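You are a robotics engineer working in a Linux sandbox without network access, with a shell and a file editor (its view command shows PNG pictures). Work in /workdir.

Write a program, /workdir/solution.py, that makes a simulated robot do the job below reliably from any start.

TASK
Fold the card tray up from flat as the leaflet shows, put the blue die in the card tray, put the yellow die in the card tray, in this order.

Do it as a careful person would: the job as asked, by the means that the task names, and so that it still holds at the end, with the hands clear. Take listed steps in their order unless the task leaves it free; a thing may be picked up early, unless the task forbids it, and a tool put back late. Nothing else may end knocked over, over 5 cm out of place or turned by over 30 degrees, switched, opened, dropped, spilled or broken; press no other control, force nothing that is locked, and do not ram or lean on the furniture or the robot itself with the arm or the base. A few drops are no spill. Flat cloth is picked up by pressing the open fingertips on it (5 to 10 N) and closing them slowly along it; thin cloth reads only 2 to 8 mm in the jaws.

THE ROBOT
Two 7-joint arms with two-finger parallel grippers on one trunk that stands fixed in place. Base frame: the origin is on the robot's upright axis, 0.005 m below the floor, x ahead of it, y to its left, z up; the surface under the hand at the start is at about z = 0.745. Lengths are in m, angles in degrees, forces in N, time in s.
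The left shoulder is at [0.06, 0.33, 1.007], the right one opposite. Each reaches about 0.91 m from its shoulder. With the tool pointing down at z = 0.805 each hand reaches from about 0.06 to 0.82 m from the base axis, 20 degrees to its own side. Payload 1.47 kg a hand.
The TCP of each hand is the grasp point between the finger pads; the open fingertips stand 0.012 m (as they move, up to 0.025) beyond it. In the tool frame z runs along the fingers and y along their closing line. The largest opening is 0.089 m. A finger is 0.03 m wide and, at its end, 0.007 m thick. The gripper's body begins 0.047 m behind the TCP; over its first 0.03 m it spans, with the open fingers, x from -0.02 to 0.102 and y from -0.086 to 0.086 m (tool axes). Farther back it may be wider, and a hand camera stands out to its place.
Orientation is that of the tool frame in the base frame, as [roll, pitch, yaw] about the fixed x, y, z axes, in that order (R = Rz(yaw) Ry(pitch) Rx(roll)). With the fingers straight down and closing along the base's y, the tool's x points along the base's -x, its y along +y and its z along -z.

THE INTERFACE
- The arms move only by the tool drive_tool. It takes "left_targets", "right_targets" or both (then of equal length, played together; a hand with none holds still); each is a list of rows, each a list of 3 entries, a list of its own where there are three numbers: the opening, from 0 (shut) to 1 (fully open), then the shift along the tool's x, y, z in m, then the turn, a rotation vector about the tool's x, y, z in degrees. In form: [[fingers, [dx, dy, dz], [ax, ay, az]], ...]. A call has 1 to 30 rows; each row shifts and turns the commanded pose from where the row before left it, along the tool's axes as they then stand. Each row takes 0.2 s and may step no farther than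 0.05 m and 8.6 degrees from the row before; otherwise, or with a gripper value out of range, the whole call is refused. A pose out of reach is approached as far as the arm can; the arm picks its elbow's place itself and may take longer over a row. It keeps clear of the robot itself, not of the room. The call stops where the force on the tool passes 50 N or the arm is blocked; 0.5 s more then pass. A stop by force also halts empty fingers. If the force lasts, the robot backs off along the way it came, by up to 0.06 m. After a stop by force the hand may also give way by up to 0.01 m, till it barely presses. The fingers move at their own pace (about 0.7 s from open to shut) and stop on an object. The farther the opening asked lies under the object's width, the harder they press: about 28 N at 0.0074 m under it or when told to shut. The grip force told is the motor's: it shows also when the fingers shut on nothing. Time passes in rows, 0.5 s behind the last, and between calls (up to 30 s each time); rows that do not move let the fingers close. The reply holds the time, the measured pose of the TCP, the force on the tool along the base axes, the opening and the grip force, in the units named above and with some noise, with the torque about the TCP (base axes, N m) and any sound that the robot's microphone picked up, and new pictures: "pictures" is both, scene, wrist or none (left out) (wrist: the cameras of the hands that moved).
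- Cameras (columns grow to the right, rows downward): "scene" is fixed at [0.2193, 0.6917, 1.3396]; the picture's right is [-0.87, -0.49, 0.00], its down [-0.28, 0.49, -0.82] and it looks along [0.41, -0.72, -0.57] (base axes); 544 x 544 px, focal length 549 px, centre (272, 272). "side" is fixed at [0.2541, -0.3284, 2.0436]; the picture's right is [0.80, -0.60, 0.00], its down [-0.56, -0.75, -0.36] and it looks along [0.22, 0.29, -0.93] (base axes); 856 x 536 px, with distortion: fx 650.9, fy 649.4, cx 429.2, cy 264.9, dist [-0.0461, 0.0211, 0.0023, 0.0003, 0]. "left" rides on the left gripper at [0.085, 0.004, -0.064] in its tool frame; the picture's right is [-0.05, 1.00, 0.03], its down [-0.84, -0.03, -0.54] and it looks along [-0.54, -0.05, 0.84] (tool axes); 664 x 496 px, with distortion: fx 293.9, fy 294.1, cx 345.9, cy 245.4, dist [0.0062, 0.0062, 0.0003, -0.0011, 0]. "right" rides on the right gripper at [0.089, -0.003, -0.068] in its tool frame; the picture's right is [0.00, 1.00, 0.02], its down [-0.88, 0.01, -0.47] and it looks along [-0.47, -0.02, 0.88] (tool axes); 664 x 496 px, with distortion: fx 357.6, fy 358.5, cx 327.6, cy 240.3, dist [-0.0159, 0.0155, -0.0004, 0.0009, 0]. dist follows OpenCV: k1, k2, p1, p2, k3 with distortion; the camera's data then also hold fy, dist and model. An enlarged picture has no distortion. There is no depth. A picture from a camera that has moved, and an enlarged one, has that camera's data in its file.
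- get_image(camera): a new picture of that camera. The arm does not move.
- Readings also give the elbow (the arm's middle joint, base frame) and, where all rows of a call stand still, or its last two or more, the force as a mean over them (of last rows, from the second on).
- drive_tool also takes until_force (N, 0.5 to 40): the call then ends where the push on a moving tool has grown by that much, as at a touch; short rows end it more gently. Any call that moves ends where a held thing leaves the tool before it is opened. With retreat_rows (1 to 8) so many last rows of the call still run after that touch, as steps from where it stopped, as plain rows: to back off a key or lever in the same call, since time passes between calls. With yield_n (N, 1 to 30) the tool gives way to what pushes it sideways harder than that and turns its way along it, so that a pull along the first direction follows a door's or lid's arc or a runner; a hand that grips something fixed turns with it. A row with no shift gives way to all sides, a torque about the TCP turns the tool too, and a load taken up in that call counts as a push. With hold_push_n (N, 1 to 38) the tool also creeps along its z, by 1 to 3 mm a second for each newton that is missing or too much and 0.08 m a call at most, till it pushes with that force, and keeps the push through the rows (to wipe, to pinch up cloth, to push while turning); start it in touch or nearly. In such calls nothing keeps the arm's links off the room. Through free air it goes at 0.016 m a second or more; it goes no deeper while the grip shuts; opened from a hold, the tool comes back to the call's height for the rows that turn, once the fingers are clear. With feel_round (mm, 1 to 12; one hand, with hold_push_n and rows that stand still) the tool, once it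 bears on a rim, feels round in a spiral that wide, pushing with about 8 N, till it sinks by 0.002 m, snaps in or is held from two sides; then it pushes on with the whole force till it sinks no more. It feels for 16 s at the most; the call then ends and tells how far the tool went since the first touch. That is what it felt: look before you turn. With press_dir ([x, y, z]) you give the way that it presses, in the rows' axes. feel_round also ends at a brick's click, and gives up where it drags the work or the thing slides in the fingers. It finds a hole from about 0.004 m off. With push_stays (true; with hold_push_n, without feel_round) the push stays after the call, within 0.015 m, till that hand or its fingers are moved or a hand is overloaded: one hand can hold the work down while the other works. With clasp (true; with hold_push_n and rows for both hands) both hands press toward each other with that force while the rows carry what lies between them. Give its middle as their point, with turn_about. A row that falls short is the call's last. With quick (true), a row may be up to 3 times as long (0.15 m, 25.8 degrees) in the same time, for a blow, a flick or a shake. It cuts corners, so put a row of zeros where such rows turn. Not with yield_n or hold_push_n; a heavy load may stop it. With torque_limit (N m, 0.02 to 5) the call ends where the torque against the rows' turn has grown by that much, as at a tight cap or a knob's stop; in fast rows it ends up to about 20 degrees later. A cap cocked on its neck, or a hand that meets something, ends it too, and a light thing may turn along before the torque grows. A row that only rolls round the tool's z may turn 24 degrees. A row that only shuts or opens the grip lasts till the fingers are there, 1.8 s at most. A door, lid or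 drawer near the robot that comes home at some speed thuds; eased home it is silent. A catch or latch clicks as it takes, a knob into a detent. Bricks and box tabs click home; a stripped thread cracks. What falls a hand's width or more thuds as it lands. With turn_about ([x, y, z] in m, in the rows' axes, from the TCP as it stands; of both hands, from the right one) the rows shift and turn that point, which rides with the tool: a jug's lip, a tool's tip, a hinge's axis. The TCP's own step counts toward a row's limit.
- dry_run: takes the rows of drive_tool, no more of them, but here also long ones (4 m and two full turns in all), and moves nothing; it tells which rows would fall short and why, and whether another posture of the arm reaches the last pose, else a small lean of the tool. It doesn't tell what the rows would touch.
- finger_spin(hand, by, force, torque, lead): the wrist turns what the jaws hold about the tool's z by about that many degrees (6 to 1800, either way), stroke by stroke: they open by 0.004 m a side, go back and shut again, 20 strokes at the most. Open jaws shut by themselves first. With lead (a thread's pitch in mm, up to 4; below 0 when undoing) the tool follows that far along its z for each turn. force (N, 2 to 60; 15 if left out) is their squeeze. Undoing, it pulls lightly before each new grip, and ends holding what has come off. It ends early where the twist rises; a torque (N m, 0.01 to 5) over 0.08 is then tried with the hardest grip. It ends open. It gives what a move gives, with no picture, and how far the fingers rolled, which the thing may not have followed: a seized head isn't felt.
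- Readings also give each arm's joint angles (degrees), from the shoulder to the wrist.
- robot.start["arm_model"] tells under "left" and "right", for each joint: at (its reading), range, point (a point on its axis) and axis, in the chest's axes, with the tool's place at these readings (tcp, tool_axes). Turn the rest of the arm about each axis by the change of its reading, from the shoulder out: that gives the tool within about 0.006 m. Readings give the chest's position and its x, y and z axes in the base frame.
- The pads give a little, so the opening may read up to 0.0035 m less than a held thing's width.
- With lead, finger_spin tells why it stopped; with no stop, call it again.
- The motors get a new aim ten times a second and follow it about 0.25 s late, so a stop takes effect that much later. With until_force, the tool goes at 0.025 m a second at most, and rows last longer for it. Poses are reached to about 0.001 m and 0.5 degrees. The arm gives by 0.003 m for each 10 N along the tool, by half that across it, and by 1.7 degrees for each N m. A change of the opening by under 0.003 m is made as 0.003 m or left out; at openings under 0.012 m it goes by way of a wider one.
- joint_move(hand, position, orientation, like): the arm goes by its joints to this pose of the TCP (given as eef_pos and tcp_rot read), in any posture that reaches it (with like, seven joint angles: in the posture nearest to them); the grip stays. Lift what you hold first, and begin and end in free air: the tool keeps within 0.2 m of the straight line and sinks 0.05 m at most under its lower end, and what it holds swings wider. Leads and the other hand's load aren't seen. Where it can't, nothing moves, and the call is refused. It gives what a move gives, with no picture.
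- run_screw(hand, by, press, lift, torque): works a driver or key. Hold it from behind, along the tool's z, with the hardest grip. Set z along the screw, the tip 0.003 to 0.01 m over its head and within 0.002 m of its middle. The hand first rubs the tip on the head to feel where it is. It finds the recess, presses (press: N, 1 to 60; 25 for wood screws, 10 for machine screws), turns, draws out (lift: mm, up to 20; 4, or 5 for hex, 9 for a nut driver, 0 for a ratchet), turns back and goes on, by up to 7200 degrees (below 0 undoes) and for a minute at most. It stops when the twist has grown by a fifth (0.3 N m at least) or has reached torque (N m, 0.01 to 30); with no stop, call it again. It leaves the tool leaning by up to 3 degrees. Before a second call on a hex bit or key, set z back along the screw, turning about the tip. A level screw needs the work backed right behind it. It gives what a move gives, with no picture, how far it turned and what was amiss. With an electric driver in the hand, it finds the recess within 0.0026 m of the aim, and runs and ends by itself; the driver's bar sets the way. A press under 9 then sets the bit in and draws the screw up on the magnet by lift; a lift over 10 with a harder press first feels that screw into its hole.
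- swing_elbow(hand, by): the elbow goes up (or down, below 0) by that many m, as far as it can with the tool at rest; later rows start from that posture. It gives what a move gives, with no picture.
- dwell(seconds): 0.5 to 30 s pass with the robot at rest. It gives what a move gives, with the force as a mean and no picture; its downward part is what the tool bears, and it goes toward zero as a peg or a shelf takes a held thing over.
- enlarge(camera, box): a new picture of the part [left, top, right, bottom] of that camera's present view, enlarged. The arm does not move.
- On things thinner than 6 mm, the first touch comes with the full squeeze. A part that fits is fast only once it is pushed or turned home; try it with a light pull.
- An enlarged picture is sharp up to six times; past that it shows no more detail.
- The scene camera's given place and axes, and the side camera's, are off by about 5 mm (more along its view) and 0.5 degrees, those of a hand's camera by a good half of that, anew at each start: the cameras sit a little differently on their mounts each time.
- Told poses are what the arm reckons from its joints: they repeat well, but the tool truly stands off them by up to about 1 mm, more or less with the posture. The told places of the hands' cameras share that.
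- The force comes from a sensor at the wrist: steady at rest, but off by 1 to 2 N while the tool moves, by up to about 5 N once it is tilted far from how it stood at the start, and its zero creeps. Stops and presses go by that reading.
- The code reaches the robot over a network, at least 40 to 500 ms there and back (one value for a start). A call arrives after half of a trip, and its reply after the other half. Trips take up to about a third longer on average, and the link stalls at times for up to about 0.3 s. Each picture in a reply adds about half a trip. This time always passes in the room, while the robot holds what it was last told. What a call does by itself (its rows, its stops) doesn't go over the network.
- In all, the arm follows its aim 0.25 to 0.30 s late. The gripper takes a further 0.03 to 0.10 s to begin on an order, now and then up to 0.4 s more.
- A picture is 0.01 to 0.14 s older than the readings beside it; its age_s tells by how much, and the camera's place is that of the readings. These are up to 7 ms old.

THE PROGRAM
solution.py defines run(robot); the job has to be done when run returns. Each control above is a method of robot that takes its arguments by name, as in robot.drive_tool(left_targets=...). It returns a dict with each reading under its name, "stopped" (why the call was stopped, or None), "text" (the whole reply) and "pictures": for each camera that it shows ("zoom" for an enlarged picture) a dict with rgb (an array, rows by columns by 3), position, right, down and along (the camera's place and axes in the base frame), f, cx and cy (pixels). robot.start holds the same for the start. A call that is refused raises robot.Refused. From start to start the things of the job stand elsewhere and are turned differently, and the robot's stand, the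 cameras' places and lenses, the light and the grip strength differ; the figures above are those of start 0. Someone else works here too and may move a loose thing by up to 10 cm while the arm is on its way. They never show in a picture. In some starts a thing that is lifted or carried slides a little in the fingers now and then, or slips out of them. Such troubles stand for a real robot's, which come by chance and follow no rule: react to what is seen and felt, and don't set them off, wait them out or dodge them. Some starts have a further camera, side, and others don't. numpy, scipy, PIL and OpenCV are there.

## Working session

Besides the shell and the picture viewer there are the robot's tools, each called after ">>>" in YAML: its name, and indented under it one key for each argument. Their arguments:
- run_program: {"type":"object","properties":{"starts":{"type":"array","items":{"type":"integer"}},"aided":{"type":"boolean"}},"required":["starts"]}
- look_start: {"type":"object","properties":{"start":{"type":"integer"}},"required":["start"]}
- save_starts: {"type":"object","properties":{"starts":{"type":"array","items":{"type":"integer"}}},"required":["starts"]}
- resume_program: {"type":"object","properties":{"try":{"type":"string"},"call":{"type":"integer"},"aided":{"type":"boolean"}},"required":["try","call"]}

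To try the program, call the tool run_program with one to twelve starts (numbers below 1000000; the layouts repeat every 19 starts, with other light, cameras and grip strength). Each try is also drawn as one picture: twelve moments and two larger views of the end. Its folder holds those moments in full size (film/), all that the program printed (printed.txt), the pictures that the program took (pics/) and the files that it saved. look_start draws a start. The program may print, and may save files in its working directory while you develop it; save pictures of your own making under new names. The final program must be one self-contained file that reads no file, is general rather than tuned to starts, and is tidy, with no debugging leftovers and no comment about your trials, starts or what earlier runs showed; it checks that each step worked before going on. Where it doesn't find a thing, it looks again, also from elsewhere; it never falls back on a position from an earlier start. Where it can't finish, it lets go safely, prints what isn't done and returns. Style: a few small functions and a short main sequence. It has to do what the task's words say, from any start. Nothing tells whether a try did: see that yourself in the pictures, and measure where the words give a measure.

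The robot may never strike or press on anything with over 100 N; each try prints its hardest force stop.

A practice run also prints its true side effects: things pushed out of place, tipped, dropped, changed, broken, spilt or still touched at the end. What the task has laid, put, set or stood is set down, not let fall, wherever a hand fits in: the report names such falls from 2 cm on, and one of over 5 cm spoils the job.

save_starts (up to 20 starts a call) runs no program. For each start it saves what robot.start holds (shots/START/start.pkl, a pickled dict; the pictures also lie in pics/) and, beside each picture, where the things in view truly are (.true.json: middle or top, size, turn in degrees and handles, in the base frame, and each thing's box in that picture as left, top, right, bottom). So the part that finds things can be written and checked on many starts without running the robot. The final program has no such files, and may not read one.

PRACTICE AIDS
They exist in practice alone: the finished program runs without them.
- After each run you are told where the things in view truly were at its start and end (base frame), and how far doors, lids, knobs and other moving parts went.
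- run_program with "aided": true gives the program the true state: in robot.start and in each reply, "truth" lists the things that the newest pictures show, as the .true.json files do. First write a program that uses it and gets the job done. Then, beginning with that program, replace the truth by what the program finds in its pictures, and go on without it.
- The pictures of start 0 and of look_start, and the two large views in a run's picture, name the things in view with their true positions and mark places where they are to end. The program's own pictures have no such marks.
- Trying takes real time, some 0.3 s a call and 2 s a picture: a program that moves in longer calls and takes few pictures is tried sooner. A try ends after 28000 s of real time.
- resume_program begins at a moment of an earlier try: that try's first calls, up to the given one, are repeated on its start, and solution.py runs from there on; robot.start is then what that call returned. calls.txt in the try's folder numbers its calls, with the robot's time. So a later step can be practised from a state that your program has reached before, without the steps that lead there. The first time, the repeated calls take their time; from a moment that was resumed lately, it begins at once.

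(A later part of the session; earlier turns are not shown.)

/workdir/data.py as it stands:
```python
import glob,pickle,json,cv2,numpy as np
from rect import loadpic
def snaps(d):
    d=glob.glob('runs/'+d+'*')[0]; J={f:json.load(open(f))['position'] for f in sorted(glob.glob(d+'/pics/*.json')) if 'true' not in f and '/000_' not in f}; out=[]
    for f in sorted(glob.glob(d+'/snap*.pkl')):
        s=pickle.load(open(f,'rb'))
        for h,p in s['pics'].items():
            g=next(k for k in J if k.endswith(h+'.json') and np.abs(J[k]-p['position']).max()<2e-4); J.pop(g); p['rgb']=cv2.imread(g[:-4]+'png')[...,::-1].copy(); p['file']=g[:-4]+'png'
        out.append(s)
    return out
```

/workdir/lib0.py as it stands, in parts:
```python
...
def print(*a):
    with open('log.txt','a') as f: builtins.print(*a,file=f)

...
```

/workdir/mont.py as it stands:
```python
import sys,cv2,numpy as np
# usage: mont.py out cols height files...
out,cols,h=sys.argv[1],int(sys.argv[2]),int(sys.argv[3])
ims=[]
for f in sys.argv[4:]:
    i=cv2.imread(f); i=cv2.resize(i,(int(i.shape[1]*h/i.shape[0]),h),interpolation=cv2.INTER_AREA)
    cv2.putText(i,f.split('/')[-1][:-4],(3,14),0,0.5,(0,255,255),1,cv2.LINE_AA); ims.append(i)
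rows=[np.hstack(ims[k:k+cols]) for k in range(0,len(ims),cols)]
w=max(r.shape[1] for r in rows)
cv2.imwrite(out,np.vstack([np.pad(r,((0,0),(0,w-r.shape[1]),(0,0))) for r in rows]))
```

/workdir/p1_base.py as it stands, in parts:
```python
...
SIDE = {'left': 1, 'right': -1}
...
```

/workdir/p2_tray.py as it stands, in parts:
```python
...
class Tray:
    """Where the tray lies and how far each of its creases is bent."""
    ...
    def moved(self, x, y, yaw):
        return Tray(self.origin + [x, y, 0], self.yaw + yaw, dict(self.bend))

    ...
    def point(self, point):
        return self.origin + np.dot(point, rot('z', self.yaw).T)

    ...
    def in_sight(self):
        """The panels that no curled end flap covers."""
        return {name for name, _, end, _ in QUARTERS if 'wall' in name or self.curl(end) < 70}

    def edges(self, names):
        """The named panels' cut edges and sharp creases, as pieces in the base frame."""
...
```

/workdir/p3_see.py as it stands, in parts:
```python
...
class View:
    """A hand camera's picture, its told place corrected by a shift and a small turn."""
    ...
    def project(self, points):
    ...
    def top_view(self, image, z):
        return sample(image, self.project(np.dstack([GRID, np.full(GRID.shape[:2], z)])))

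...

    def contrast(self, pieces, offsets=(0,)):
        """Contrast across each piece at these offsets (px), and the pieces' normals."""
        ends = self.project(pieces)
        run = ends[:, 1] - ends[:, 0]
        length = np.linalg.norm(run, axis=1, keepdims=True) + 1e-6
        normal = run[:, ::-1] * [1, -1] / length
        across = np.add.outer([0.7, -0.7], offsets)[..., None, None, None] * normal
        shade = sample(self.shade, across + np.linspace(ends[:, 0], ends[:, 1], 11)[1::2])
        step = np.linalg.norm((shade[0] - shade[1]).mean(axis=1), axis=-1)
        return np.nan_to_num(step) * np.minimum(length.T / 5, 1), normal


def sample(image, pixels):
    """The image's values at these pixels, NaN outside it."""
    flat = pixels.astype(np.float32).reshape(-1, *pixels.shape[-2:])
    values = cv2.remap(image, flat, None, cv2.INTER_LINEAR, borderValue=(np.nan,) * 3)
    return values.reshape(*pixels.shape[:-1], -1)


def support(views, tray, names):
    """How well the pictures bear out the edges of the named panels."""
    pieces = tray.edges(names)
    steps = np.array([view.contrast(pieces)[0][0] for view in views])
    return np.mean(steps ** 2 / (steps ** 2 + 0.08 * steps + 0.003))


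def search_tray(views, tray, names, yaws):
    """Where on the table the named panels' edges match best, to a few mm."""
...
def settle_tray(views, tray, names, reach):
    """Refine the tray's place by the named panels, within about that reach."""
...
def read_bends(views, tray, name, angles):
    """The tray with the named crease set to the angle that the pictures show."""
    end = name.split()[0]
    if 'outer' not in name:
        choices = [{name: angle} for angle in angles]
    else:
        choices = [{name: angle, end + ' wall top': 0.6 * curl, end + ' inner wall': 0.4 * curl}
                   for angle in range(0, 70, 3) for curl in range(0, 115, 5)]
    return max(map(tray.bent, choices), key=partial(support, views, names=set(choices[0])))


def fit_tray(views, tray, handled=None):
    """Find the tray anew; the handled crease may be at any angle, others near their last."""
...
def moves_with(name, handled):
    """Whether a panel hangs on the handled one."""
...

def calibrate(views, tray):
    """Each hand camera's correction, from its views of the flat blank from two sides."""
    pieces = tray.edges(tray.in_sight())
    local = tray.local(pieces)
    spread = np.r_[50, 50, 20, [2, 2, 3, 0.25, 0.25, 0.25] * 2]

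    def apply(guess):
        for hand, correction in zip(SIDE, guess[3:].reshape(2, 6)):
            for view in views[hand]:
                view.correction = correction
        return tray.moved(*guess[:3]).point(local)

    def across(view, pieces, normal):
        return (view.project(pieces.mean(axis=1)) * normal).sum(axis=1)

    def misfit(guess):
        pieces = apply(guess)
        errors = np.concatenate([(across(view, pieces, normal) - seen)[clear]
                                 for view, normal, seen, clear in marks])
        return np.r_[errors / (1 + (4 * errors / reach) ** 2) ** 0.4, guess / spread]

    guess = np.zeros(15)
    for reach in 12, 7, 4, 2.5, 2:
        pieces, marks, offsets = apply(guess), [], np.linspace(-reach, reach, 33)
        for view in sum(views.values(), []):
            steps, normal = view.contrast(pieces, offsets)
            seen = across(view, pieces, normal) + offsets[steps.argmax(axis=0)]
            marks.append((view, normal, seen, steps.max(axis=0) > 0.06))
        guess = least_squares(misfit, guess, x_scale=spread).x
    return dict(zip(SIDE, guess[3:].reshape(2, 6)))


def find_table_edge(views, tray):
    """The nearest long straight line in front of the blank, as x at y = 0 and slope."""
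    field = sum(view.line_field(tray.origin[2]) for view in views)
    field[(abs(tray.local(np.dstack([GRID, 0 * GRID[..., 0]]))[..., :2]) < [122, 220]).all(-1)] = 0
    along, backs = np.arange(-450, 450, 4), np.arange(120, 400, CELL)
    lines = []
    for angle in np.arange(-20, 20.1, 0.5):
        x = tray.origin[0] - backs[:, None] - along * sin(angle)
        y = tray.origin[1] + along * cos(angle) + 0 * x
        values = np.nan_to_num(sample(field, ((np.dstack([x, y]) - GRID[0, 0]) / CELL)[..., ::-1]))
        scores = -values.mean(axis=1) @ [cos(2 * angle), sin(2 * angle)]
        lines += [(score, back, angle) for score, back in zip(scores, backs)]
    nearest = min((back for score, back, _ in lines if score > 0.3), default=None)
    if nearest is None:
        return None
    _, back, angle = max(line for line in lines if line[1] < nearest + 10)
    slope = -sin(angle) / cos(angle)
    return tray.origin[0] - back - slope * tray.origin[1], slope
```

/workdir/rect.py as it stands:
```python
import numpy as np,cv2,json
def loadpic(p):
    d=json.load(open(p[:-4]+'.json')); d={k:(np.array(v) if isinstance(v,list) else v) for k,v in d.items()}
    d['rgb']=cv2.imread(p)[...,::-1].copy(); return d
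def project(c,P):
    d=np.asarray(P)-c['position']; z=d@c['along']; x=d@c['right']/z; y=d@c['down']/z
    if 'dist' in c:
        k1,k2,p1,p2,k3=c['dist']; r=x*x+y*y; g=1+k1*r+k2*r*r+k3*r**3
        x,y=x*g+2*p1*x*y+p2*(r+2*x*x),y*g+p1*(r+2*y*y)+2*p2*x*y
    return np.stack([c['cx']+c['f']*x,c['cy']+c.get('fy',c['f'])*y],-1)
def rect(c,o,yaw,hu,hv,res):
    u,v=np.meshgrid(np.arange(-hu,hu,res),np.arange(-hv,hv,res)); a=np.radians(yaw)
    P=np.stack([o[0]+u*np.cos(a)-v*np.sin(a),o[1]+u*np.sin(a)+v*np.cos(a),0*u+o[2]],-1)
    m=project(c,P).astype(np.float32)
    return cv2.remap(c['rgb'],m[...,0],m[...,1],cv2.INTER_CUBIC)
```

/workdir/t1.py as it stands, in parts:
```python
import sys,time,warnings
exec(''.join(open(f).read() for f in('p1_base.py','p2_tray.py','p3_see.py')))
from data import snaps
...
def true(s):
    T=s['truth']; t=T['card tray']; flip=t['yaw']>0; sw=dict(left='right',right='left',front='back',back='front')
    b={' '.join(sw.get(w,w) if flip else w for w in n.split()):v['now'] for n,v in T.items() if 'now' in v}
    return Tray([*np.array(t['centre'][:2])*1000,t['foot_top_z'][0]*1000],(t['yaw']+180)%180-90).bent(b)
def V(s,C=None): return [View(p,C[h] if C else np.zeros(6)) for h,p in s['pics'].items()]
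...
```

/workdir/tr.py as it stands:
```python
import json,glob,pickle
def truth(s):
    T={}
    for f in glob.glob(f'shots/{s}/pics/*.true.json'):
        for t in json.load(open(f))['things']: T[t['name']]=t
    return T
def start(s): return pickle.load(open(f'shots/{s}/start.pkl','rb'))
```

```bash
cd /workdir && python t1.py 034_start2 034_start8 034_start13 034_start14; python - <<'E'
from data import snaps
for r in ('034_start2','034_start14'):
    for s in snaps(r):
        print(r,s['tag'],s['call'],[p['file'].split('/')[-1] for p in s['pics'].values()])
E
```

```text
034_start2 [2. 0.] -1.0 edge [235.12  -0.12]
 uncal [ 2.8 -1.3 -0.3]
  [ 1.14  0.61 -3.08  0.09 -0.01  0.01] [-2.8   0.84 -2.5   0.07 -0.19  0.38]
   15:0.9,-1.2,-0.1 w0,0 s0.52 | 25:0.3,-1.1,-0.1 w0,0 s0.50 | 50:0.6,-0.9,-0.6 w-0,0 s0.51 w 42/42 | 69:0.3,-0.9,-0.5 w0,0 s0.50 w 88/88 | 93:0.1,-0.6,-0.2 w0,-43 s0.50 w 0/43 | 109:0.6,-1.2,-0.5 w0,0 s0.47 w 88/88 | 129:0.3,-1.0,-0.5 w0,0 s0.53 e 88/87 | 149:0.0,-1.4,-0.4 w0,-0 s0.52 e 85/84 | 169:0.1,-1.4,-0.5 w0,0 s0.51 e 85/84 | 189:0.4,-1.4,-0.6 w1,-0 s0.52 e 87/87 | 198:0.2,-1.2,0.2 w1,0 s0.50 | 224:0.5,-1.5,0.2 w1,0 s0.48 w 48/48 c5/6 | 233:0.2,-1.4,-0.2 w1,-0 s0.50 | 259:0.0,-0.6,-0.3 w0,0 s0.50 w 48/48 c10/10 | 274:0.9,-1.2,-0.2 w0,1 s0.52 | 303:0.3,-1.9,0.2 w1,1 s0.51 w 69/52 c75/91 | 341:1.1,-1.7,0.4 w1,1 s0.48 | 379:2.0,-0.7,0.3 w-1,-1 s0.45 | 394:1.8,-0.5,0.3 w-1,-1 s0.48 | 408:2.0,-0.3,0.3 w-1,-1 s0.47 0.6s
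034_start8 [-2. -3.] 0.0 edge [278.9   -0.09]
 uncal [-1.7 -2.2 -0.5]
  [-0.65  2.2  -0.72 -0.08 -0.07 -0.09] [ 0.52 -0.43 -2.61 -0.21  0.39 -0.06]
   15:-0.8,-0.2,-0.1 w0,0 s0.41 | 26:-0.8,-0.7,-0.3 w0,0 s0.44 | 36:-0.2,-0.3,0.4 w0,0 s0.46 | 53:-0.8,-0.1,0.4 w0,0 s0.44 | 70:-0.3,-1.0,0.4 w0,0 s0.43 | 87:-0.6,0.2,0.4 w0,0 s0.45 0.6s
034_start13 [ 1. -1.] 0.0 edge [230.   -0.1]
 uncal [-0.  -1.8 -0.3]
  [ 1.58  0.02  2.07 -0.2  -0.23  0.31] [ 0.64  0.59 -0.3  -0.35 -0.01  0.2 ]
   15:-0.5,-0.8,-0.5 w0,0 s0.53 | 25:-0.2,-1.1,-0.3 w0,0 s0.49 | 35:-0.5,-1.2,-0.3 w0,0 s0.49 | 60:0.2,-0.8,-0.2 w-43,0 s0.47 w 0/43 | 77:-0.6,-1.2,-0.2 w1,-0 s0.49 w 88/87 | 101:-0.6,-0.7,-0.3 w1,-40 s0.47 w 1/41 | 116:-0.5,-0.5,-0.4 w1,1 s0.46 w 88/87 | 136:-0.3,-1.1,-0.6 w1,0 s0.49 e 88/85 | 158:-0.2,-0.7,-0.3 w0,0 s0.47 e 85/83 | 177:-0.5,-0.7,-0.3 w1,0 s0.46 e 87/86 | 196:-0.6,-1.3,-0.4 w1,-0 s0.48 e 88/87 | 222:-0.7,-0.8,-0.4 w1,-0 s0.47 w 18/16 c55/58 | 251:0.1,-0.8,-0.1 w1,-0 s0.48 | 279:0.1,-1.3,-0.1 w1,-0 s0.44 0.9s
034_start14 [0. 2.] 0.0 edge [484.03  -0.01]
 uncal [ 2.5  1.2 -0.4]
  [ 0.11  0.94 -3.84  0.16  0.1  -0.08] [-1.13  3.56  1.73  0.28 -0.16 -0.17]
   15:0.2,-1.1,-0.6 w0,0 s0.44 | 25:0.5,1.7,-0.3 w0,0 s0.43 | 51:0.0,-1.1,-0.0 w-40,0 s0.43 w 1/41 | 68:0.5,-1.3,-0.0 w0,0 s0.46 w 87/87 | 77:0.7,-0.8,-0.1 w1,0 s0.46 | 101:0.1,-0.8,-0.2 w1,-43 s0.46 w 0/43 | 119:0.1,-1.7,-0.2 w1,0 s0.45 w 87/87 | 139:-0.1,1.4,-0.3 w1,-0 s0.43 e 87/86 | 159:-0.2,2.2,-0.3 w1,-1 s0.44 e 88/85 | 180:0.2,1.7,-0.2 w1,-1 s0.46 e 87/88 | 200:-0.2,-1.7,-0.3 w1,-1 s0.45 e 88/84 | 228:-0.0,1.6,-0.3 w1,0 s0.46 w 45/48 c15/9 | 237:0.5,1.4,-0.3 w1,-0 s0.47 | 264:0.3,-1.3,-0.3 w0,-1 s0.45 w 48/48 c5/4 | 280:-0.2,-1.2,-0.4 w0,1 s0.45 | 319:0.1,-1.3,-0.4 w0,1 s0.47 | 361:0.3,-0.0,0.4 w-1,-1 s0.46 | 376:0.7,0.3,0.1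 w-1,-1 s0.45 | 391:0.2,0.2,0.3 w-1,-1 s0.47 0.6s
034_start2 survey 4 ['004_left.png', '004_right.png']
034_start2 look 11 ['014_left.png', '014_right.png']
034_start2 cal 13 ['016_left.png', '016_right.png']
034_start2 look 15 ['019_left.png', '019_right.png']
034_start2 look 25 ['032_left.png', '032_right.png']
034_start2 look 50 ['064_left.png', '064_right.png']
034_start2 look 69 ['090_left.png', '090_right.png']
034_start2 look 93 ['119_left.png', '119_right.png']
034_start2 look 109 ['138_left.png', '138_right.png']
034_start2 look 129 ['161_left.png', '161_right.png']
034_start2 look 149 ['183_left.png', '183_right.png']
034_start2 look 169 ['206_left.png', '206_right.png']
034_start2 look 189 ['228_left.png', '228_right.png']
034_start2 look 198 ['237_left.png', '237_right.png']
034_start2 look 224 ['265_left.png', '265_right.png']
034_start2 look 233 ['275_left.png', '275_right.png']
034_start2 look 259 ['302_left.png', '302_right.png']
034_start2 look 274 ['319_left.png', '319_right.png']
034_start2 look 303 ['349_left.png', '349_right.png']
034_start2 look 341 ['389_left.png', '389_right.png']
034_start2 look 379 ['429_left.png', '429_right.png']
034_start2 blue 382 ['432_left.png']
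034_start2 look 394 ['445_left.png', '445_right.png']
034_start2 yellow 397 ['448_right.png']
034_start2 look 408 ['459_left.png', '459_right.png']
034_start14 survey 4 ['005_left.png', '005_right.png']
034_start14 look 11 ['014_left.png', '014_right.png']
034_start14 cal 13 ['017_left.png', '017_right.png']
034_start14 look 15 ['019_left.png', '019_right.png']
034_start14 look 25 ['032_left.png', '032_right.png']
034_start14 look 51 ['067_left.png', '067_right.png']
034_start14 look 68 ['090_left.png', '090_right.png']
034_start14 look 77 ['101_left.png', '101_right.png']
034_start14 look 101 ['129_left.png', '129_right.png']
034_start14 look 119 ['151_left.png', '151_right.png']
034_start14 look 139 ['173_left.png', '173_right.png']
034_start14 look 159 ['196_left.png', '196_right.png']
034_start14 look 180 ['219_left.png', '219_right.png']
034_start14 look 200 ['241_left.png', '241_right.png']
034_start14 look 228 ['271_left.png', '271_right.png']
034_start14 look 237 ['281_left.png', '281_right.png']
034_start14 look 264 ['309_left.png', '309_right.png']
034_start14 look 280 ['327_left.png', '327_right.png']
034_start14 look 319 ['368_left.png', '368_right.png']
034_start14 look 361 ['412_left.png', '412_right.png']
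034_start14 blue 364 ['415_left.png']
034_start14 look 376 ['427_left.png', '427_right.png']
034_start14 yellow 379 ['430_right.png']
034_start14 look 391 ['443_left.png', '443_right.png']
```

```bash
cd /workdir && cat > ov.py <<'E'
from t1 import *
def overlay(views,tray,names=None,box=None,scale=2,draw=True):
    ims=[]
    for v in views:
        im=v.picture['rgb'][...,::-1].copy(); P=v.project(tray.edges(names or tray.in_sight()))
        x0,y0=np.maximum(P.reshape(-1,2).min(0)-20,0).astype(int); x1,y1=(P.reshape(-1,2).max(0)+20).astype(int)
        im=cv2.resize(im[y0:y1,x0:x1],None,fx=scale,fy=scale,interpolation=cv2.INTER_CUBIC)
        if draw:
            for a,b in (P-[x0,y0]+.5)*scale-.5: cv2.circle(im,tuple(np.round((a+b)/2).astype(int)),1,(0,0,255),-1)
        ims.append(im)
    h=max(i.shape[0] for i in ims)
    return np.hstack([np.pad(i,((0,h-i.shape[0]),(0,0),(0,0))) for i in ims])
def stack(ims):
    w=max(i.shape[1] for i in ims); return np.vstack([np.pad(i,((0,0),(0,w-i.shape[1]),(0,0))) for i in ims])
def calib(S):
    v=V(S[0]); t=Tray([0,0,740]); t=search_tray(v,t,t.in_sight(),range(-90,90,2)); t.origin[2]=S[1]['z']; t=fit_tray(V(S[1]),t)
    return calibrate(dict(zip(SIDE,map(list,zip(V(S[1]),V(S[2]))))),t)
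E
python - <<'E'
from ov import *
S=snaps('034_start14'); C=calib(S)
s=[s for s in S if s['call']==101][0]
cv2.imwrite('pics/o1.png',stack([overlay(V(s,C),true(s),scale=1.5),overlay(V(s,C),true(s),{'left slots'},scale=5)]))
E
```

```text
(no output)
```

View /workdir/pics/o1.png

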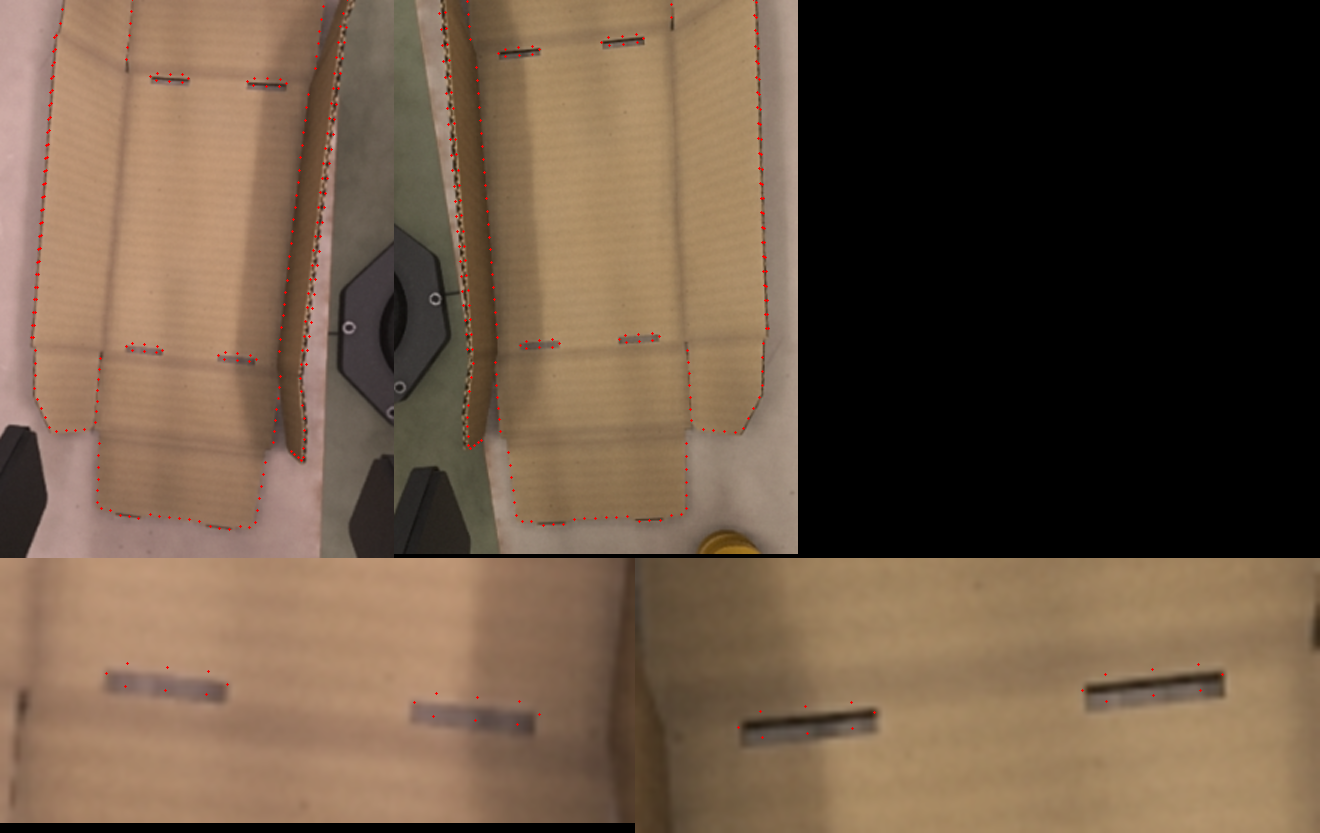

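```bash
cd /workdir && cat > t2.py <<'E'
from ov import *
def slot_off(v,t):
    out=[]
    for sy in(1,-1):
        o=[]
        for sx in(1,-1):
            Y=np.arange(-9,9.01,.25); X=np.arange(24,41,1.)
            P=np.stack([sx*X[None]+0*Y[:,None],sy*91.65+Y[:,None]+0*X,3+0*X+0*Y[:,None]],-1)
            c=sample(v.colour,v.project(t.point(P))).mean(1)
            base=np.linspace(c[:8].mean(0),c[-8:].mean(0),len(Y)); d=np.linalg.norm(c-base,axis=1)
            m=d>min(.5*d.max(),.12); o.append((Y[m].min()+Y[m].max())/2 if m.any() else np.nan)
        out.append(np.mean(o))
    return np.round(out,1)
for r in sys.argv[1:]:
    S=snaps(r); C=calib(S); print(r)
    for s in S[1:9]:
        print(s['tag'],s['call'],'raw',*[slot_off(v,true(s)) for v in V(s)],'cal',*[slot_off(v,true(s)) for v in V(s,C)])
E
python t2.py 034_start14 034_start2 034_start13
```

```text
034_start14
look 11 raw [2.2 4.2] [1. 1.] cal [2.1 2.2] [-1.2 -0.9]
cal 13 raw [-1.2  0.2] [2.6 1.7] cal [-0.7 -0.9] [-0.7 -0.8]
look 15 raw [1.8 1.9] [0.9 1. ] cal [1.7 1.7] [-1.4 -0.9]
look 25 raw [1.9 2.2] [0.8 0.8] cal [1.8 1.9] [-1.5 -1.1]
look 51 raw [1.6 1.7] [0.9 0.9] cal [1.7 1.5] [-1.2 -0.9]
look 68 raw [1.1 1.6] [0.6 0.6] cal [1.6 1.4] [-1.6 -1.2]
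look 77 raw [2.1 2. ] [0.9 1.2] cal [2.1 1.2] [-0.9 -0.6]
look 101 raw [2.1 3.9] [1.2 1. ] cal [2.1 1.4] [-1.1 -0.9]
034_start2
look 11 raw [-1.5  0.7] [-1.2 -1.9] cal [-1.1 -0.8] [-1.6 -1.4]
cal 13 raw [-1.9 -0.3] [0.9 2.6] cal [-0.9 -1. ] [-1.5 -1.1]
look 15 raw [-1.8  0.4] [-1.1 -1.9] cal [-1.2 -1.1] [-1.5 -1.4]
look 25 raw [-1.2  1.1] [-0.6 -1.1] cal [-0.9 -0.7] [-1.5 -1.2]
look 50 raw [-1.1  1.2] [-0.4 -0.9] cal [-0.8 -0.4] [-1.2 -1.1]
look 69 raw [-0.9  1.4] [-0.4 -1. ] cal [-0.6 -0.4] [-1.4 -1.2]
look 93 raw [-0.7  1.5] [-0.1 -0.4] cal [-0.4 -0.2] [-0.8 -0.6]
look 109 raw [-1.4  nan] [-0.7 -1.4] cal [-1.2  nan] [-1.9 -1.6]
034_start13
look 11 raw [-1.4 -2.6] [2.3 2.1] cal [-0.2 -0.1] [-0.6 -0.4]
cal 13 raw [ 0.2 -0.1] [0.6 1.6] cal [0.1 0.1] [-0.1 -0.2]
look 15 raw [-1.4 -2.7] [2.4 2.1] cal [-0.2 -0.1] [-0.5 -0.3]
look 25 raw [-2.3  nan] [1.7 1.6] cal [-1.2  nan] [-1.4 -1. ]
look 35 raw [-1.3  nan] [1.4 1.1] cal [-1.4  nan] [-1.4 -1.2]
look 60 raw [-2.1  nan] [1.9 0.9] cal [-1.1  nan] [-1.1 -0.7]
look 77 raw [-1.4 -2.8] [1.2 1.4] cal [-1.2  nan] [-0.7 -1. ]
look 101 raw [-1.8  nan] [1.9 1.8] cal [-0.8  nan] [-0.9 -0.6]
```

```bash
cd /workdir && python - <<'E'
import re
s=open('p3_see.py').read()
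s=s.replace("""    return max(map(tray.bent, choices), key=partial(support, views, names=set(choices[0])))
""","""    names = {other for other in tray.in_sight() if moves_with(other, name)}
    return max(map(tray.bent, choices), key=partial(support, views, names=names))
""")
s=s.replace("""    pieces = tray.edges(tray.in_sight())
    local = tray.local(pieces)
    spread""","""    spread""")
s=s.replace("""    for reach in 12, 7, 4, 2.5, 2:
        pieces, marks""","""    for reach in 12, 7, 4, 2.5, 2, 2:
        local = tray.local(tray.edges({name for name in tray.bend
                                       if reach < 3 or 'slots' not in name}))
        pieces, marks""")
open('p3_see.py','w').write(s)
E
python t2.py 034_start14 | head -4; python t1.py 034_start2 034_start13 034_start14
```

```text
034_start14
look 11 raw [2.2 4.2] [1. 1.] cal [2.1 2.2] [-1.2 -0.9]
cal 13 raw [-1.2  0.2] [2.6 1.7] cal [-0.7 -0.9] [-0.8 -0.8]
look 15 raw [1.8 1.9] [0.9 1. ] cal [1.8 1.7] [-1.3 -0.9]
034_start2 [2. 0.] -1.0 edge [235.12  -0.12]
 uncal [ 2.8 -1.3 -0.3]
  [ 1.12  0.66 -3.06  0.1  -0.01  0.  ] [-2.68  0.84 -2.47  0.07 -0.21  0.38]
   15:0.9,-1.2,-0.1 w0,0 s0.52 | 25:0.3,-1.1,-0.1 w0,0 s0.50 | 50:0.6,-0.9,-0.6 w-2,0 s0.51 w 40/42 | 69:0.3,-0.8,-0.5 w0,0 s0.50 w 88/88 | 93:0.1,-0.6,-0.2 w0,-1 s0.52 w 42/43 | 109:0.5,-1.2,-0.5 w0,0 s0.46 w 88/88 | 129:0.3,-1.0,-0.5 w0,0 s0.52 e 88/87 | 149:0.0,-1.4,-0.5 w0,-0 s0.52 e 85/84 | 169:0.1,-1.4,-0.5 w1,0 s0.51 e 85/84 | 189:0.4,-1.5,-0.7 w1,-0 s0.52 e 87/87 | 198:0.1,-1.2,0.1 w1,0 s0.50 | 224:0.5,-1.5,0.2 w1,0 s0.48 w 48/48 c5/6 | 233:0.3,-1.4,-0.2 w1,0 s0.50 | 259:-0.0,-0.6,-0.3 w0,0 s0.49 w 48/48 c10/10 | 274:0.9,-1.2,-0.2 w0,1 s0.52 | 303:0.3,-1.9,0.1 w1,1 s0.51 w 69/52 c75/91 | 341:0.9,-1.7,0.5 w1,0 s0.48 | 379:2.0,-0.5,0.3 w-1,-1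 s0.45 | 394:1.8,-0.5,0.3 w-1,-1 s0.48 | 408:2.0,-0.3,0.3 w-1,-1 s0.47 0.7s
034_start13 [ 1. -1.] 0.0 edge [230.   -0.1]
 uncal [-0.  -1.8 -0.3]
  [ 1.57  0.01  2.07 -0.2  -0.22  0.31] [ 0.62  0.56 -0.31 -0.35 -0.    0.21]
   15:-0.6,-0.8,-0.5 w0,0 s0.53 | 25:-0.1,-1.1,-0.3 w0,0 s0.49 | 35:-0.4,-1.2,-0.3 w0,0 s0.49 | 60:0.2,-0.8,-0.1 w-2,0 s0.50 w 41/43 | 77:-0.5,-1.2,-0.3 w1,-0 s0.49 w 88/87 | 101:-0.5,-0.7,-0.3 w0,-0 s0.48 w 41/41 | 116:-0.6,-0.5,-0.4 w1,-0 s0.46 w 87/87 | 136:-0.3,-1.0,-0.6 w1,-0 s0.49 e 88/85 | 158:-0.2,-0.7,-0.3 w0,-0 s0.47 e 85/83 | 177:-0.6,-0.7,-0.3 w1,-0 s0.46 e 87/86 | 196:-0.7,-1.3,-0.5 w1,0 s0.48 e 90/87 | 222:-0.7,-0.8,-0.4 w1,0 s0.47 w 18/16 c55/58 | 251:0.1,-0.8,-0.1 w1,0 s0.48 | 279:0.1,-1.3,-0.1 w1,0 s0.45 0.9s
034_start14 [0. 2.] 0.0 edge [484.03  -0.01]
 uncal [ 2.5  1.2 -0.4]
  [ 0.14  0.99 -3.83  0.16  0.1  -0.06] [-1.17  3.55  1.75  0.28 -0.16 -0.17]
   15:0.2,-1.1,-0.6 w0,0 s0.44 | 25:0.6,1.7,-0.2 w0,0 s0.43 | 51:-0.1,-1.0,-0.0 w-3,0 s0.46 w 38/41 | 68:0.3,-1.3,-0.0 w1,0 s0.46 w 88/87 | 77:0.7,-0.8,-0.1 w0,0 s0.46 | 101:-0.1,-0.8,-0.2 w0,-1 s0.47 w 42/43 | 119:0.2,-1.7,-0.3 w1,0 s0.46 w 87/87 | 139:-0.2,-1.4,-0.3 w0,-0 s0.43 e 84/86 | 159:-0.2,2.2,-0.3 w0,-1 s0.43 e 88/85 | 180:0.2,1.7,-0.3 w0,-1 s0.45 e 87/88 | 200:-0.2,-1.7,-0.3 w0,-1 s0.45 e 88/84 | 228:-0.2,1.6,-0.3 w1,0 s0.45 w 45/48 c15/9 | 237:0.5,-1.5,-0.4 w1,-0 s0.46 | 264:0.3,-1.3,-0.4 w1,-1 s0.45 w 48/48 c5/4 | 280:-0.2,-1.2,-0.4 w1,1 s0.45 | 319:0.2,-1.3,-0.6 w0,1 s0.47 | 361:0.2,0.2,0.3 w-1,-1 s0.46 | 376:0.5,0.3,0.4 w-1,-1 s0.45 | 391:0.2,0.3,0.2 w-1,-1 s0.47 0.6s
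```

```bash
cd /workdir && python - <<'E'
from ov import *
S=snaps('034_start14'); C=calib(S)
t=true(S[1]).moved(0,-0.8,-.4)
cv2.imwrite('pics/o1.png',overlay([V(S[1],C)[0],V(S[2],C)[0]],t,scale=2))
E
```

```text
(no output)
```

View /workdir/pics/o1.png

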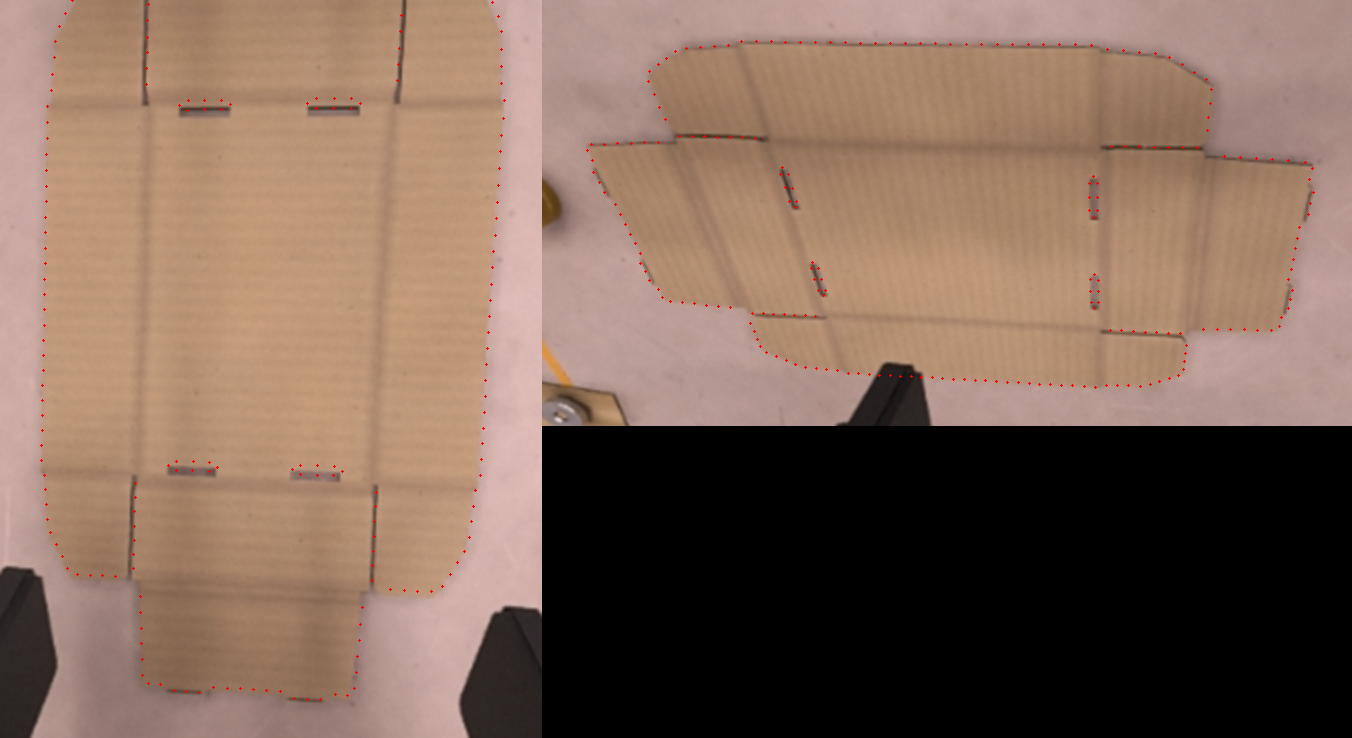

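```bash
cd /workdir && cp p3_see.py p3_old.py && python - <<'E'
s=open('p3_see.py').read()
a=s.index('def calibrate'); b=s.index('def find_table_edge')
s=s[:a]+'''def calibrate(views, tray):
    """Each hand camera's correction, from its views of the flat blank from two sides."""
    spread = np.r_[50, 50, 20, [2, 2, 3, 0.3, 0.3, 0.3] * 2]

    def apply(guess):
        for hand, correction in zip(SIDE, guess[3:].reshape(2, 6)):
            for view in views[hand]:
                view.correction = correction
        return tray.moved(*guess[:3])

    def sightings(view, blank, reach):
        """Points on the blank's edges, their pixels in the picture and the edges' normals."""
        names = [{name} for name in blank.bend if 'top' not in name]
        seen = np.concatenate([settle_tray([view], blank, one, reach).edges(one) for one in names])
        points = blank.local(np.concatenate([blank.edges(one) for one in names])).mean(axis=1)
        steps, normals = view.contrast(seen)
        return view, points, view.project(seen.mean(axis=1)), normals * (steps[:, None] > 0.05)

    def misfit(guess):
        blank = apply(guess)
        errors = np.concatenate([((view.project(blank.point(points)) - pixels) * normals).sum(1)
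                                 for view, points, pixels, normals in marks])
        return np.r_[errors / (1 + errors ** 2) ** 0.25, guess / spread]

    guess = np.zeros(15)
    for reach in 8, 4, 3:
        marks = [sightings(view, apply(guess), reach) for hand in SIDE for view in views[hand]]
        guess = least_squares(misfit, guess, x_scale=spread).x
    return dict(zip(SIDE, guess[3:].reshape(2, 6)))


'''+s[b:]
a=s.index('    def contrast'); b=s.index('def sample')
s=s[:a]+'''    def contrast(self, pieces):
        """The contrast across each piece of an edge, and the pieces' normals in the picture."""
        ends = self.project(pieces)
        run = ends[:, 1] - ends[:, 0]
        length = np.linalg.norm(run, axis=1) + 1e-6
        normals = run[:, ::-1] * [1, -1] / length[:, None]
        pixels = np.linspace(ends[:, 0], ends[:, 1], 11)[1::2]
        near, far = sample(self.shade, np.array([pixels + 0.7 * normals, pixels - 0.7 * normals]))
        steps = np.linalg.norm((near - far).mean(axis=0), axis=-1)
        return np.nan_to_num(steps) * np.minimum(length / 5, 1), normals


'''+s[b:]
s=s.replace("view.contrast(pieces)[0][0]","view.contrast(pieces)[0]")
open('p3_see.py','w').write(s)
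E
time python t2.py 034_start14 034_start2 034_start13 034_start8 | awk 'NR%9<5 && NR%9>0'
```

```text
Traceback (most recent call last):
  File "/workdir/t2.py", line 15, in <module>
    S=snaps(r); C=calib(S); print(r)
                  ~~~~~^^^
  File "/workdir/ov.py", line 17, in calib
    return calibrate(dict(zip(SIDE,map(list,zip(V(S[1]),V(S[2]))))),t)
  File "<string>", line 446, in calibrate
  File "<string>", line 433, in sightings
  File "<string>", line 376, in settle_tray
  File "<string>", line 346, in support
  File "<string>", line 331, in contrast
  File "<string>", line 338, in sample
ValueError: cannot reshape array of size 0 into shape (0,2)

real	0m2.870s
user	0m2.936s
sys	0m0.132s
```

```bash
cd /workdir && python - <<'E'
s=open('p3_see.py').read()
s=s.replace("""        names = [{name} for name in blank.bend if 'top' not in name]
""","")
s=s.replace("""    spread = np.r_[50""","""    names = [{name} for name in tray.bend if len(tray.edges({name}))]
    spread = np.r_[50""")
open('p3_see.py','w').write(s)
E
time python t2.py 034_start14 034_start2 034_start13 034_start8 | awk 'NR%9<5 && NR%9>0'
```

```text
034_start14
look 11 raw [2.2 4.2] [1. 1.] cal [0.9 0.8] [-0.9 -0.8]
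cal 13 raw [-1.2  0.2] [2.6 1.7] cal [ 0.4 -0.2] [-0.6 -0.8]
look 15 raw [1.8 1.9] [0.9 1. ] cal [0.5 0. ] [-1.1 -0.8]
034_start2
look 11 raw [-1.5  0.7] [-1.2 -1.9] cal [-0.8 -0.7] [-1.4 -1.4]
cal 13 raw [-1.9 -0.3] [0.9 2.6] cal [-0.9 -0.8] [-1.1 -1. ]
look 15 raw [-1.8  0.4] [-1.1 -1.9] cal [-1. -1.] [-1.4 -1.3]
034_start13
look 11 raw [-1.4 -2.6] [2.3 2.1] cal [-0.4 -0.3] [-1.  -0.9]
cal 13 raw [ 0.2 -0.1] [0.6 1.6] cal [0.3 0.1] [-0.3 -0.5]
look 15 raw [-1.4 -2.7] [2.4 2.1] cal [-0.4 -0.3] [-0.9 -0.8]
034_start8
look 11 raw [-2.2 -2.6] [ nan -0.9] cal [-0.5 -0.1] [ nan -0.4]
cal 13 raw [-0.7  0.8] [-3.  -3.6] cal [-0.5 -0.3] [-1.1 -0.8]
look 15 raw [-2.4 -2.5] [nan -1.] cal [-0.4  0.1] [ nan -0.4]
real	0m19.671s
user	0m21.239s
sys	0m0.216s
```

```bash
cd /workdir && python t1.py 034_start14 | cut -c1-1400; python mont.py pics/m.png 4 330 runs/034_start2/pics/{004_left,004_right,432_left,448_right}.png runs/034_start14/pics/{005_left,005_right,415_left,430_right}.png runs/034_start14/pics/{443_left,443_right}.png $(python -c "
from data import snaps
print(*[p['file'] for p in snaps('034_start8')[0]['pics'].values()])")
```

```text
034_start14 [0. 2.] 0.0 edge [484.03  -0.01]
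 uncal [ 2.5  1.2 -0.4]
  [ 1.39 -0.   -4.45  0.18  0.08 -0.38] [-2.6   4.01  1.73  0.36  0.09 -0.43]
   15:-0.4,-0.4,-0.3 w0,0 s0.47 | 25:-0.1,-0.3,0.0 w0,0 s0.47 | 51:-0.7,-0.3,0.2 w-3,0 s0.49 w 38/41 | 68:-0.2,-0.7,0.3 w0,0 s0.49 w 87/87 | 77:0.1,-0.1,0.2 w-0,0 s0.48 | 101:-0.6,-0.1,0.1 w0,-1 s0.49 w 42/43 | 119:-0.3,-1.0,0.0 w0,1 s0.48 w 88/87 | 139:-0.7,-0.8,-0.1 w0,-0 s0.46 e 86/86 | 159:-0.9,-0.2,-0.1 w0,-0 s0.46 e 84/85 | 180:-0.4,-0.5,0.0 w0,-0 s0.48 e 88/88 | 200:-0.8,-0.9,0.0 w1,-0 s0.49 e 86/84 | 228:-0.7,-0.7,-0.0 w0,1 s0.49 w 48/48 c5/9 | 237:-0.1,-0.8,0.1 w0,-1 s0.51 | 264:-0.3,-0.6,0.0 w0,-0 s0.50 w 48/48 c0/4 | 280:-0.8,-0.5,-0.1 w0,1 s0.49 | 319:-0.5,-2.3,-0.3 w0,1 s0.47 | 361:-0.5,-0.5,0.7 w-1,-1 s0.49 | 376:-0.3,0.5,0.7 w-1,-1 s0.49 | 391:-0.5,0.5,0.6 w-1,-1 s0.50 0.5s
```

View /workdir/pics/m.png

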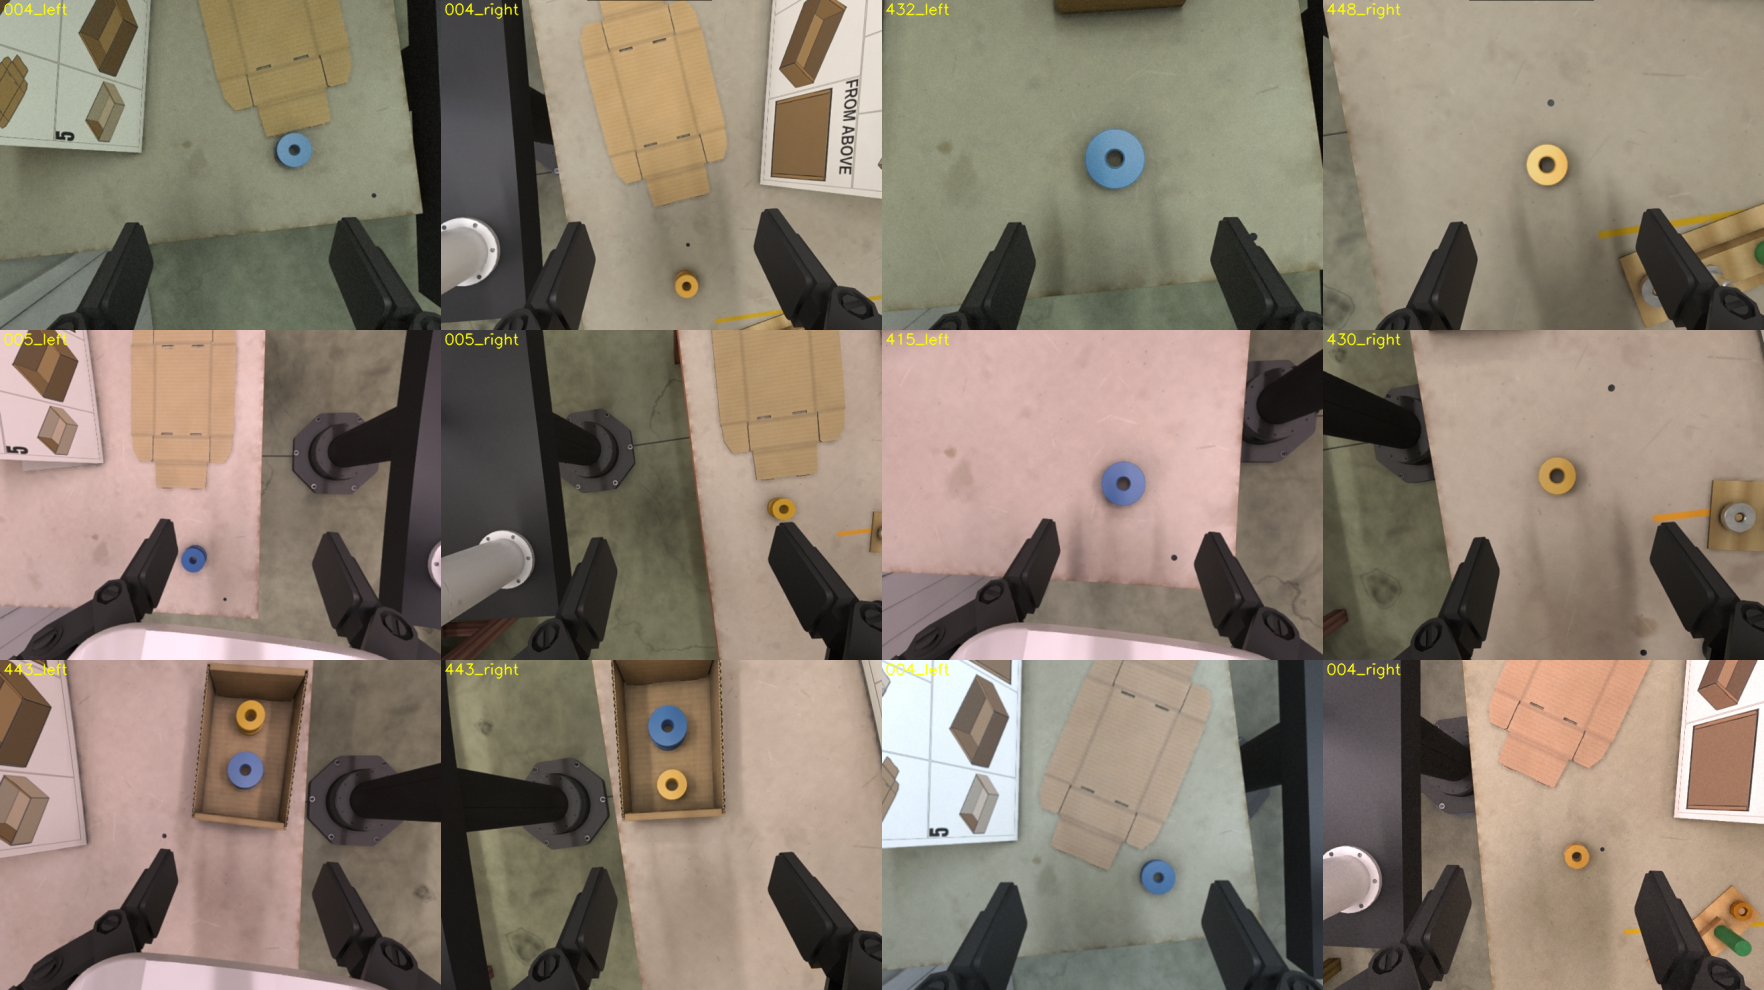

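```bash
cd /workdir && python - <<'E'
from tr import *
import numpy as np
names={}
for s in range(19):
    T=truth(s)
    for n,t in T.items(): names.setdefault(n,[]).append(s)
    f=lambda n:(np.round(np.array(T[n]['centre'])*1000).astype(int).tolist(),np.round(np.array(T[n]['size'])*1000).astype(int).tolist()[::2]) if n in T else None
    print(s,f('card tray')[0],round((T['card tray']['yaw']+180)%180-90),f('blue die'),f('yellow die'),list(start(s)['pictures']))
print({n:len(v) for n,v in names.items() if 'card' not in n})
E
```

```text
0 [680, 41, 747] 0 ([618, 363, 758], [56, 26]) ([600, -323, 756], [37, 22]) ['scene', 'right', 'left', 'side']
1 [403, 64, 735] 37 ([377, 324, 745], [52, 22]) ([493, -298, 745], [39, 22]) ['scene', 'right', 'left', 'side']
2 [430, -56, 736] 11 ([403, 184, 746], [56, 22]) ([468, -420, 746], [42, 22]) ['scene', 'right', 'left', 'side']
3 [494, 32, 738] 2 ([572, 286, 749], [51, 25]) ([551, -357, 747], [42, 22]) ['scene', 'right', 'left', 'side']
4 [471, 18, 745] -19 ([458, 279, 755], [54, 24]) ([562, -293, 755], [40, 22]) ['scene', 'right', 'left', 'side']
5 [592, -93, 748] 25 ([589, 297, 759], [58, 25]) ([539, -302, 758], [39, 23]) ['scene', 'right', 'left', 'side']
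6 [471, 99, 750] -5 ([482, 347, 761], [52, 26]) ([460, -281, 761], [42, 25]) ['scene', 'right', 'left', 'side']
7 [489, -90, 740] -27 ([479, 282, 751], [52, 24]) ([454, -325, 750], [38, 23]) ['scene', 'right', 'left', 'side']
8 [474, 59, 735] -24 ([424, 283, 745], [56, 22]) ([482, -273, 746], [41, 26]) ['scene', 'right', 'left', 'side']
9 [494, 73, 736] -30 ([429, 334, 747], [56, 24]) ([526, -301, 747], [38, 25]) ['scene', 'right', 'left', 'side']
10 [524, -76, 741] -13 ([446, 294, 751], [54, 24]) ([550, -367, 751], [39, 24]) ['scene', 'right', 'left', 'side']
11 [471, 21, 732] 5 ([525, 319, 743], [58, 24]) ([472, -291, 743], [42, 25]) ['scene', 'right', 'left', 'side']
12 [632, -58, 732] 8 ([562, 320, 743], [50, 26]) ([595, -290, 742], [41, 23]) ['scene', 'right', 'left', 'side']
13 [387, 1, 734] 44 ([354, 245, 746], [56, 26]) ([400, -372, 745], [37, 23]) ['scene', 'right', 'left', 'side']
14 [648, 2, 745] 2 ([600, 364, 756], [52, 24]) ([634, -266, 755], [41, 23]) ['scene', 'right', 'left', 'side']
15 [435, -36, 736] 14 ([469, 235, 746], [53, 23]) ([518, -326, 746], [42, 24]) ['scene', 'right', 'left', 'side']
16 [634, -39, 736] 20 ([710, 342, 747], [52, 25]) ([638, -297, 746], [39, 22]) ['scene', 'right', 'left', 'side']
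17 [526, -57, 735] 34 ([453, 305, 745], [53, 22]) ([567, -299, 746], [42, 24]) ['scene', 'right', 'left', 'side']
18 [421, -37, 740] -16 ([414, 205, 751], [55, 24]) ([457, -357, 750], [43, 23]) ['scene', 'right', 'left', 'side']
{'blue die': 19, 'yellow die': 19, 'thick washer': 4, 'roller pin': 3, 'bar stop': 2, 'pin holder': 2, 'forming die': 1}
```

```bash
cd /workdir && python - <<'E'
from ov import *
from tr import *
ims=[]
for s in range(19):
    S=start(s); T=truth(s); z=T['card tray']['foot_top_z'][0]*1000
    n='side' if 'side' in S['pictures'] else 'scene'
    row=[]
    for n in ('right',n):
        v=View(S['pictures'][n],np.zeros(6)); t=np.nan_to_num(v.top_view(v.picture['rgb'].astype(np.float32),z+18))[30:380,:260]
        row.append(t)
    t=np.where(row[0].sum(2,keepdims=True)>0,row[0],row[1])[::-1,::-1,::-1].astype(np.uint8).copy()
    c=np.array(T['yellow die']['centre'])*1000; cv2.circle(t,(int(259-(c[1]+680)/2),int(379-(c[0]-100)/2)),18,(0,0,255),1)
    cv2.putText(t,str(s),(3,14),0,.5,(0,255,255)); ims.append(t)
ims+=[ims[0]*0]*2
cv2.imwrite('pics/o1.png',np.vstack([np.hstack(ims[k:k+7]) for k in(0,7,14)]))
E
```

```text
(no output)
```

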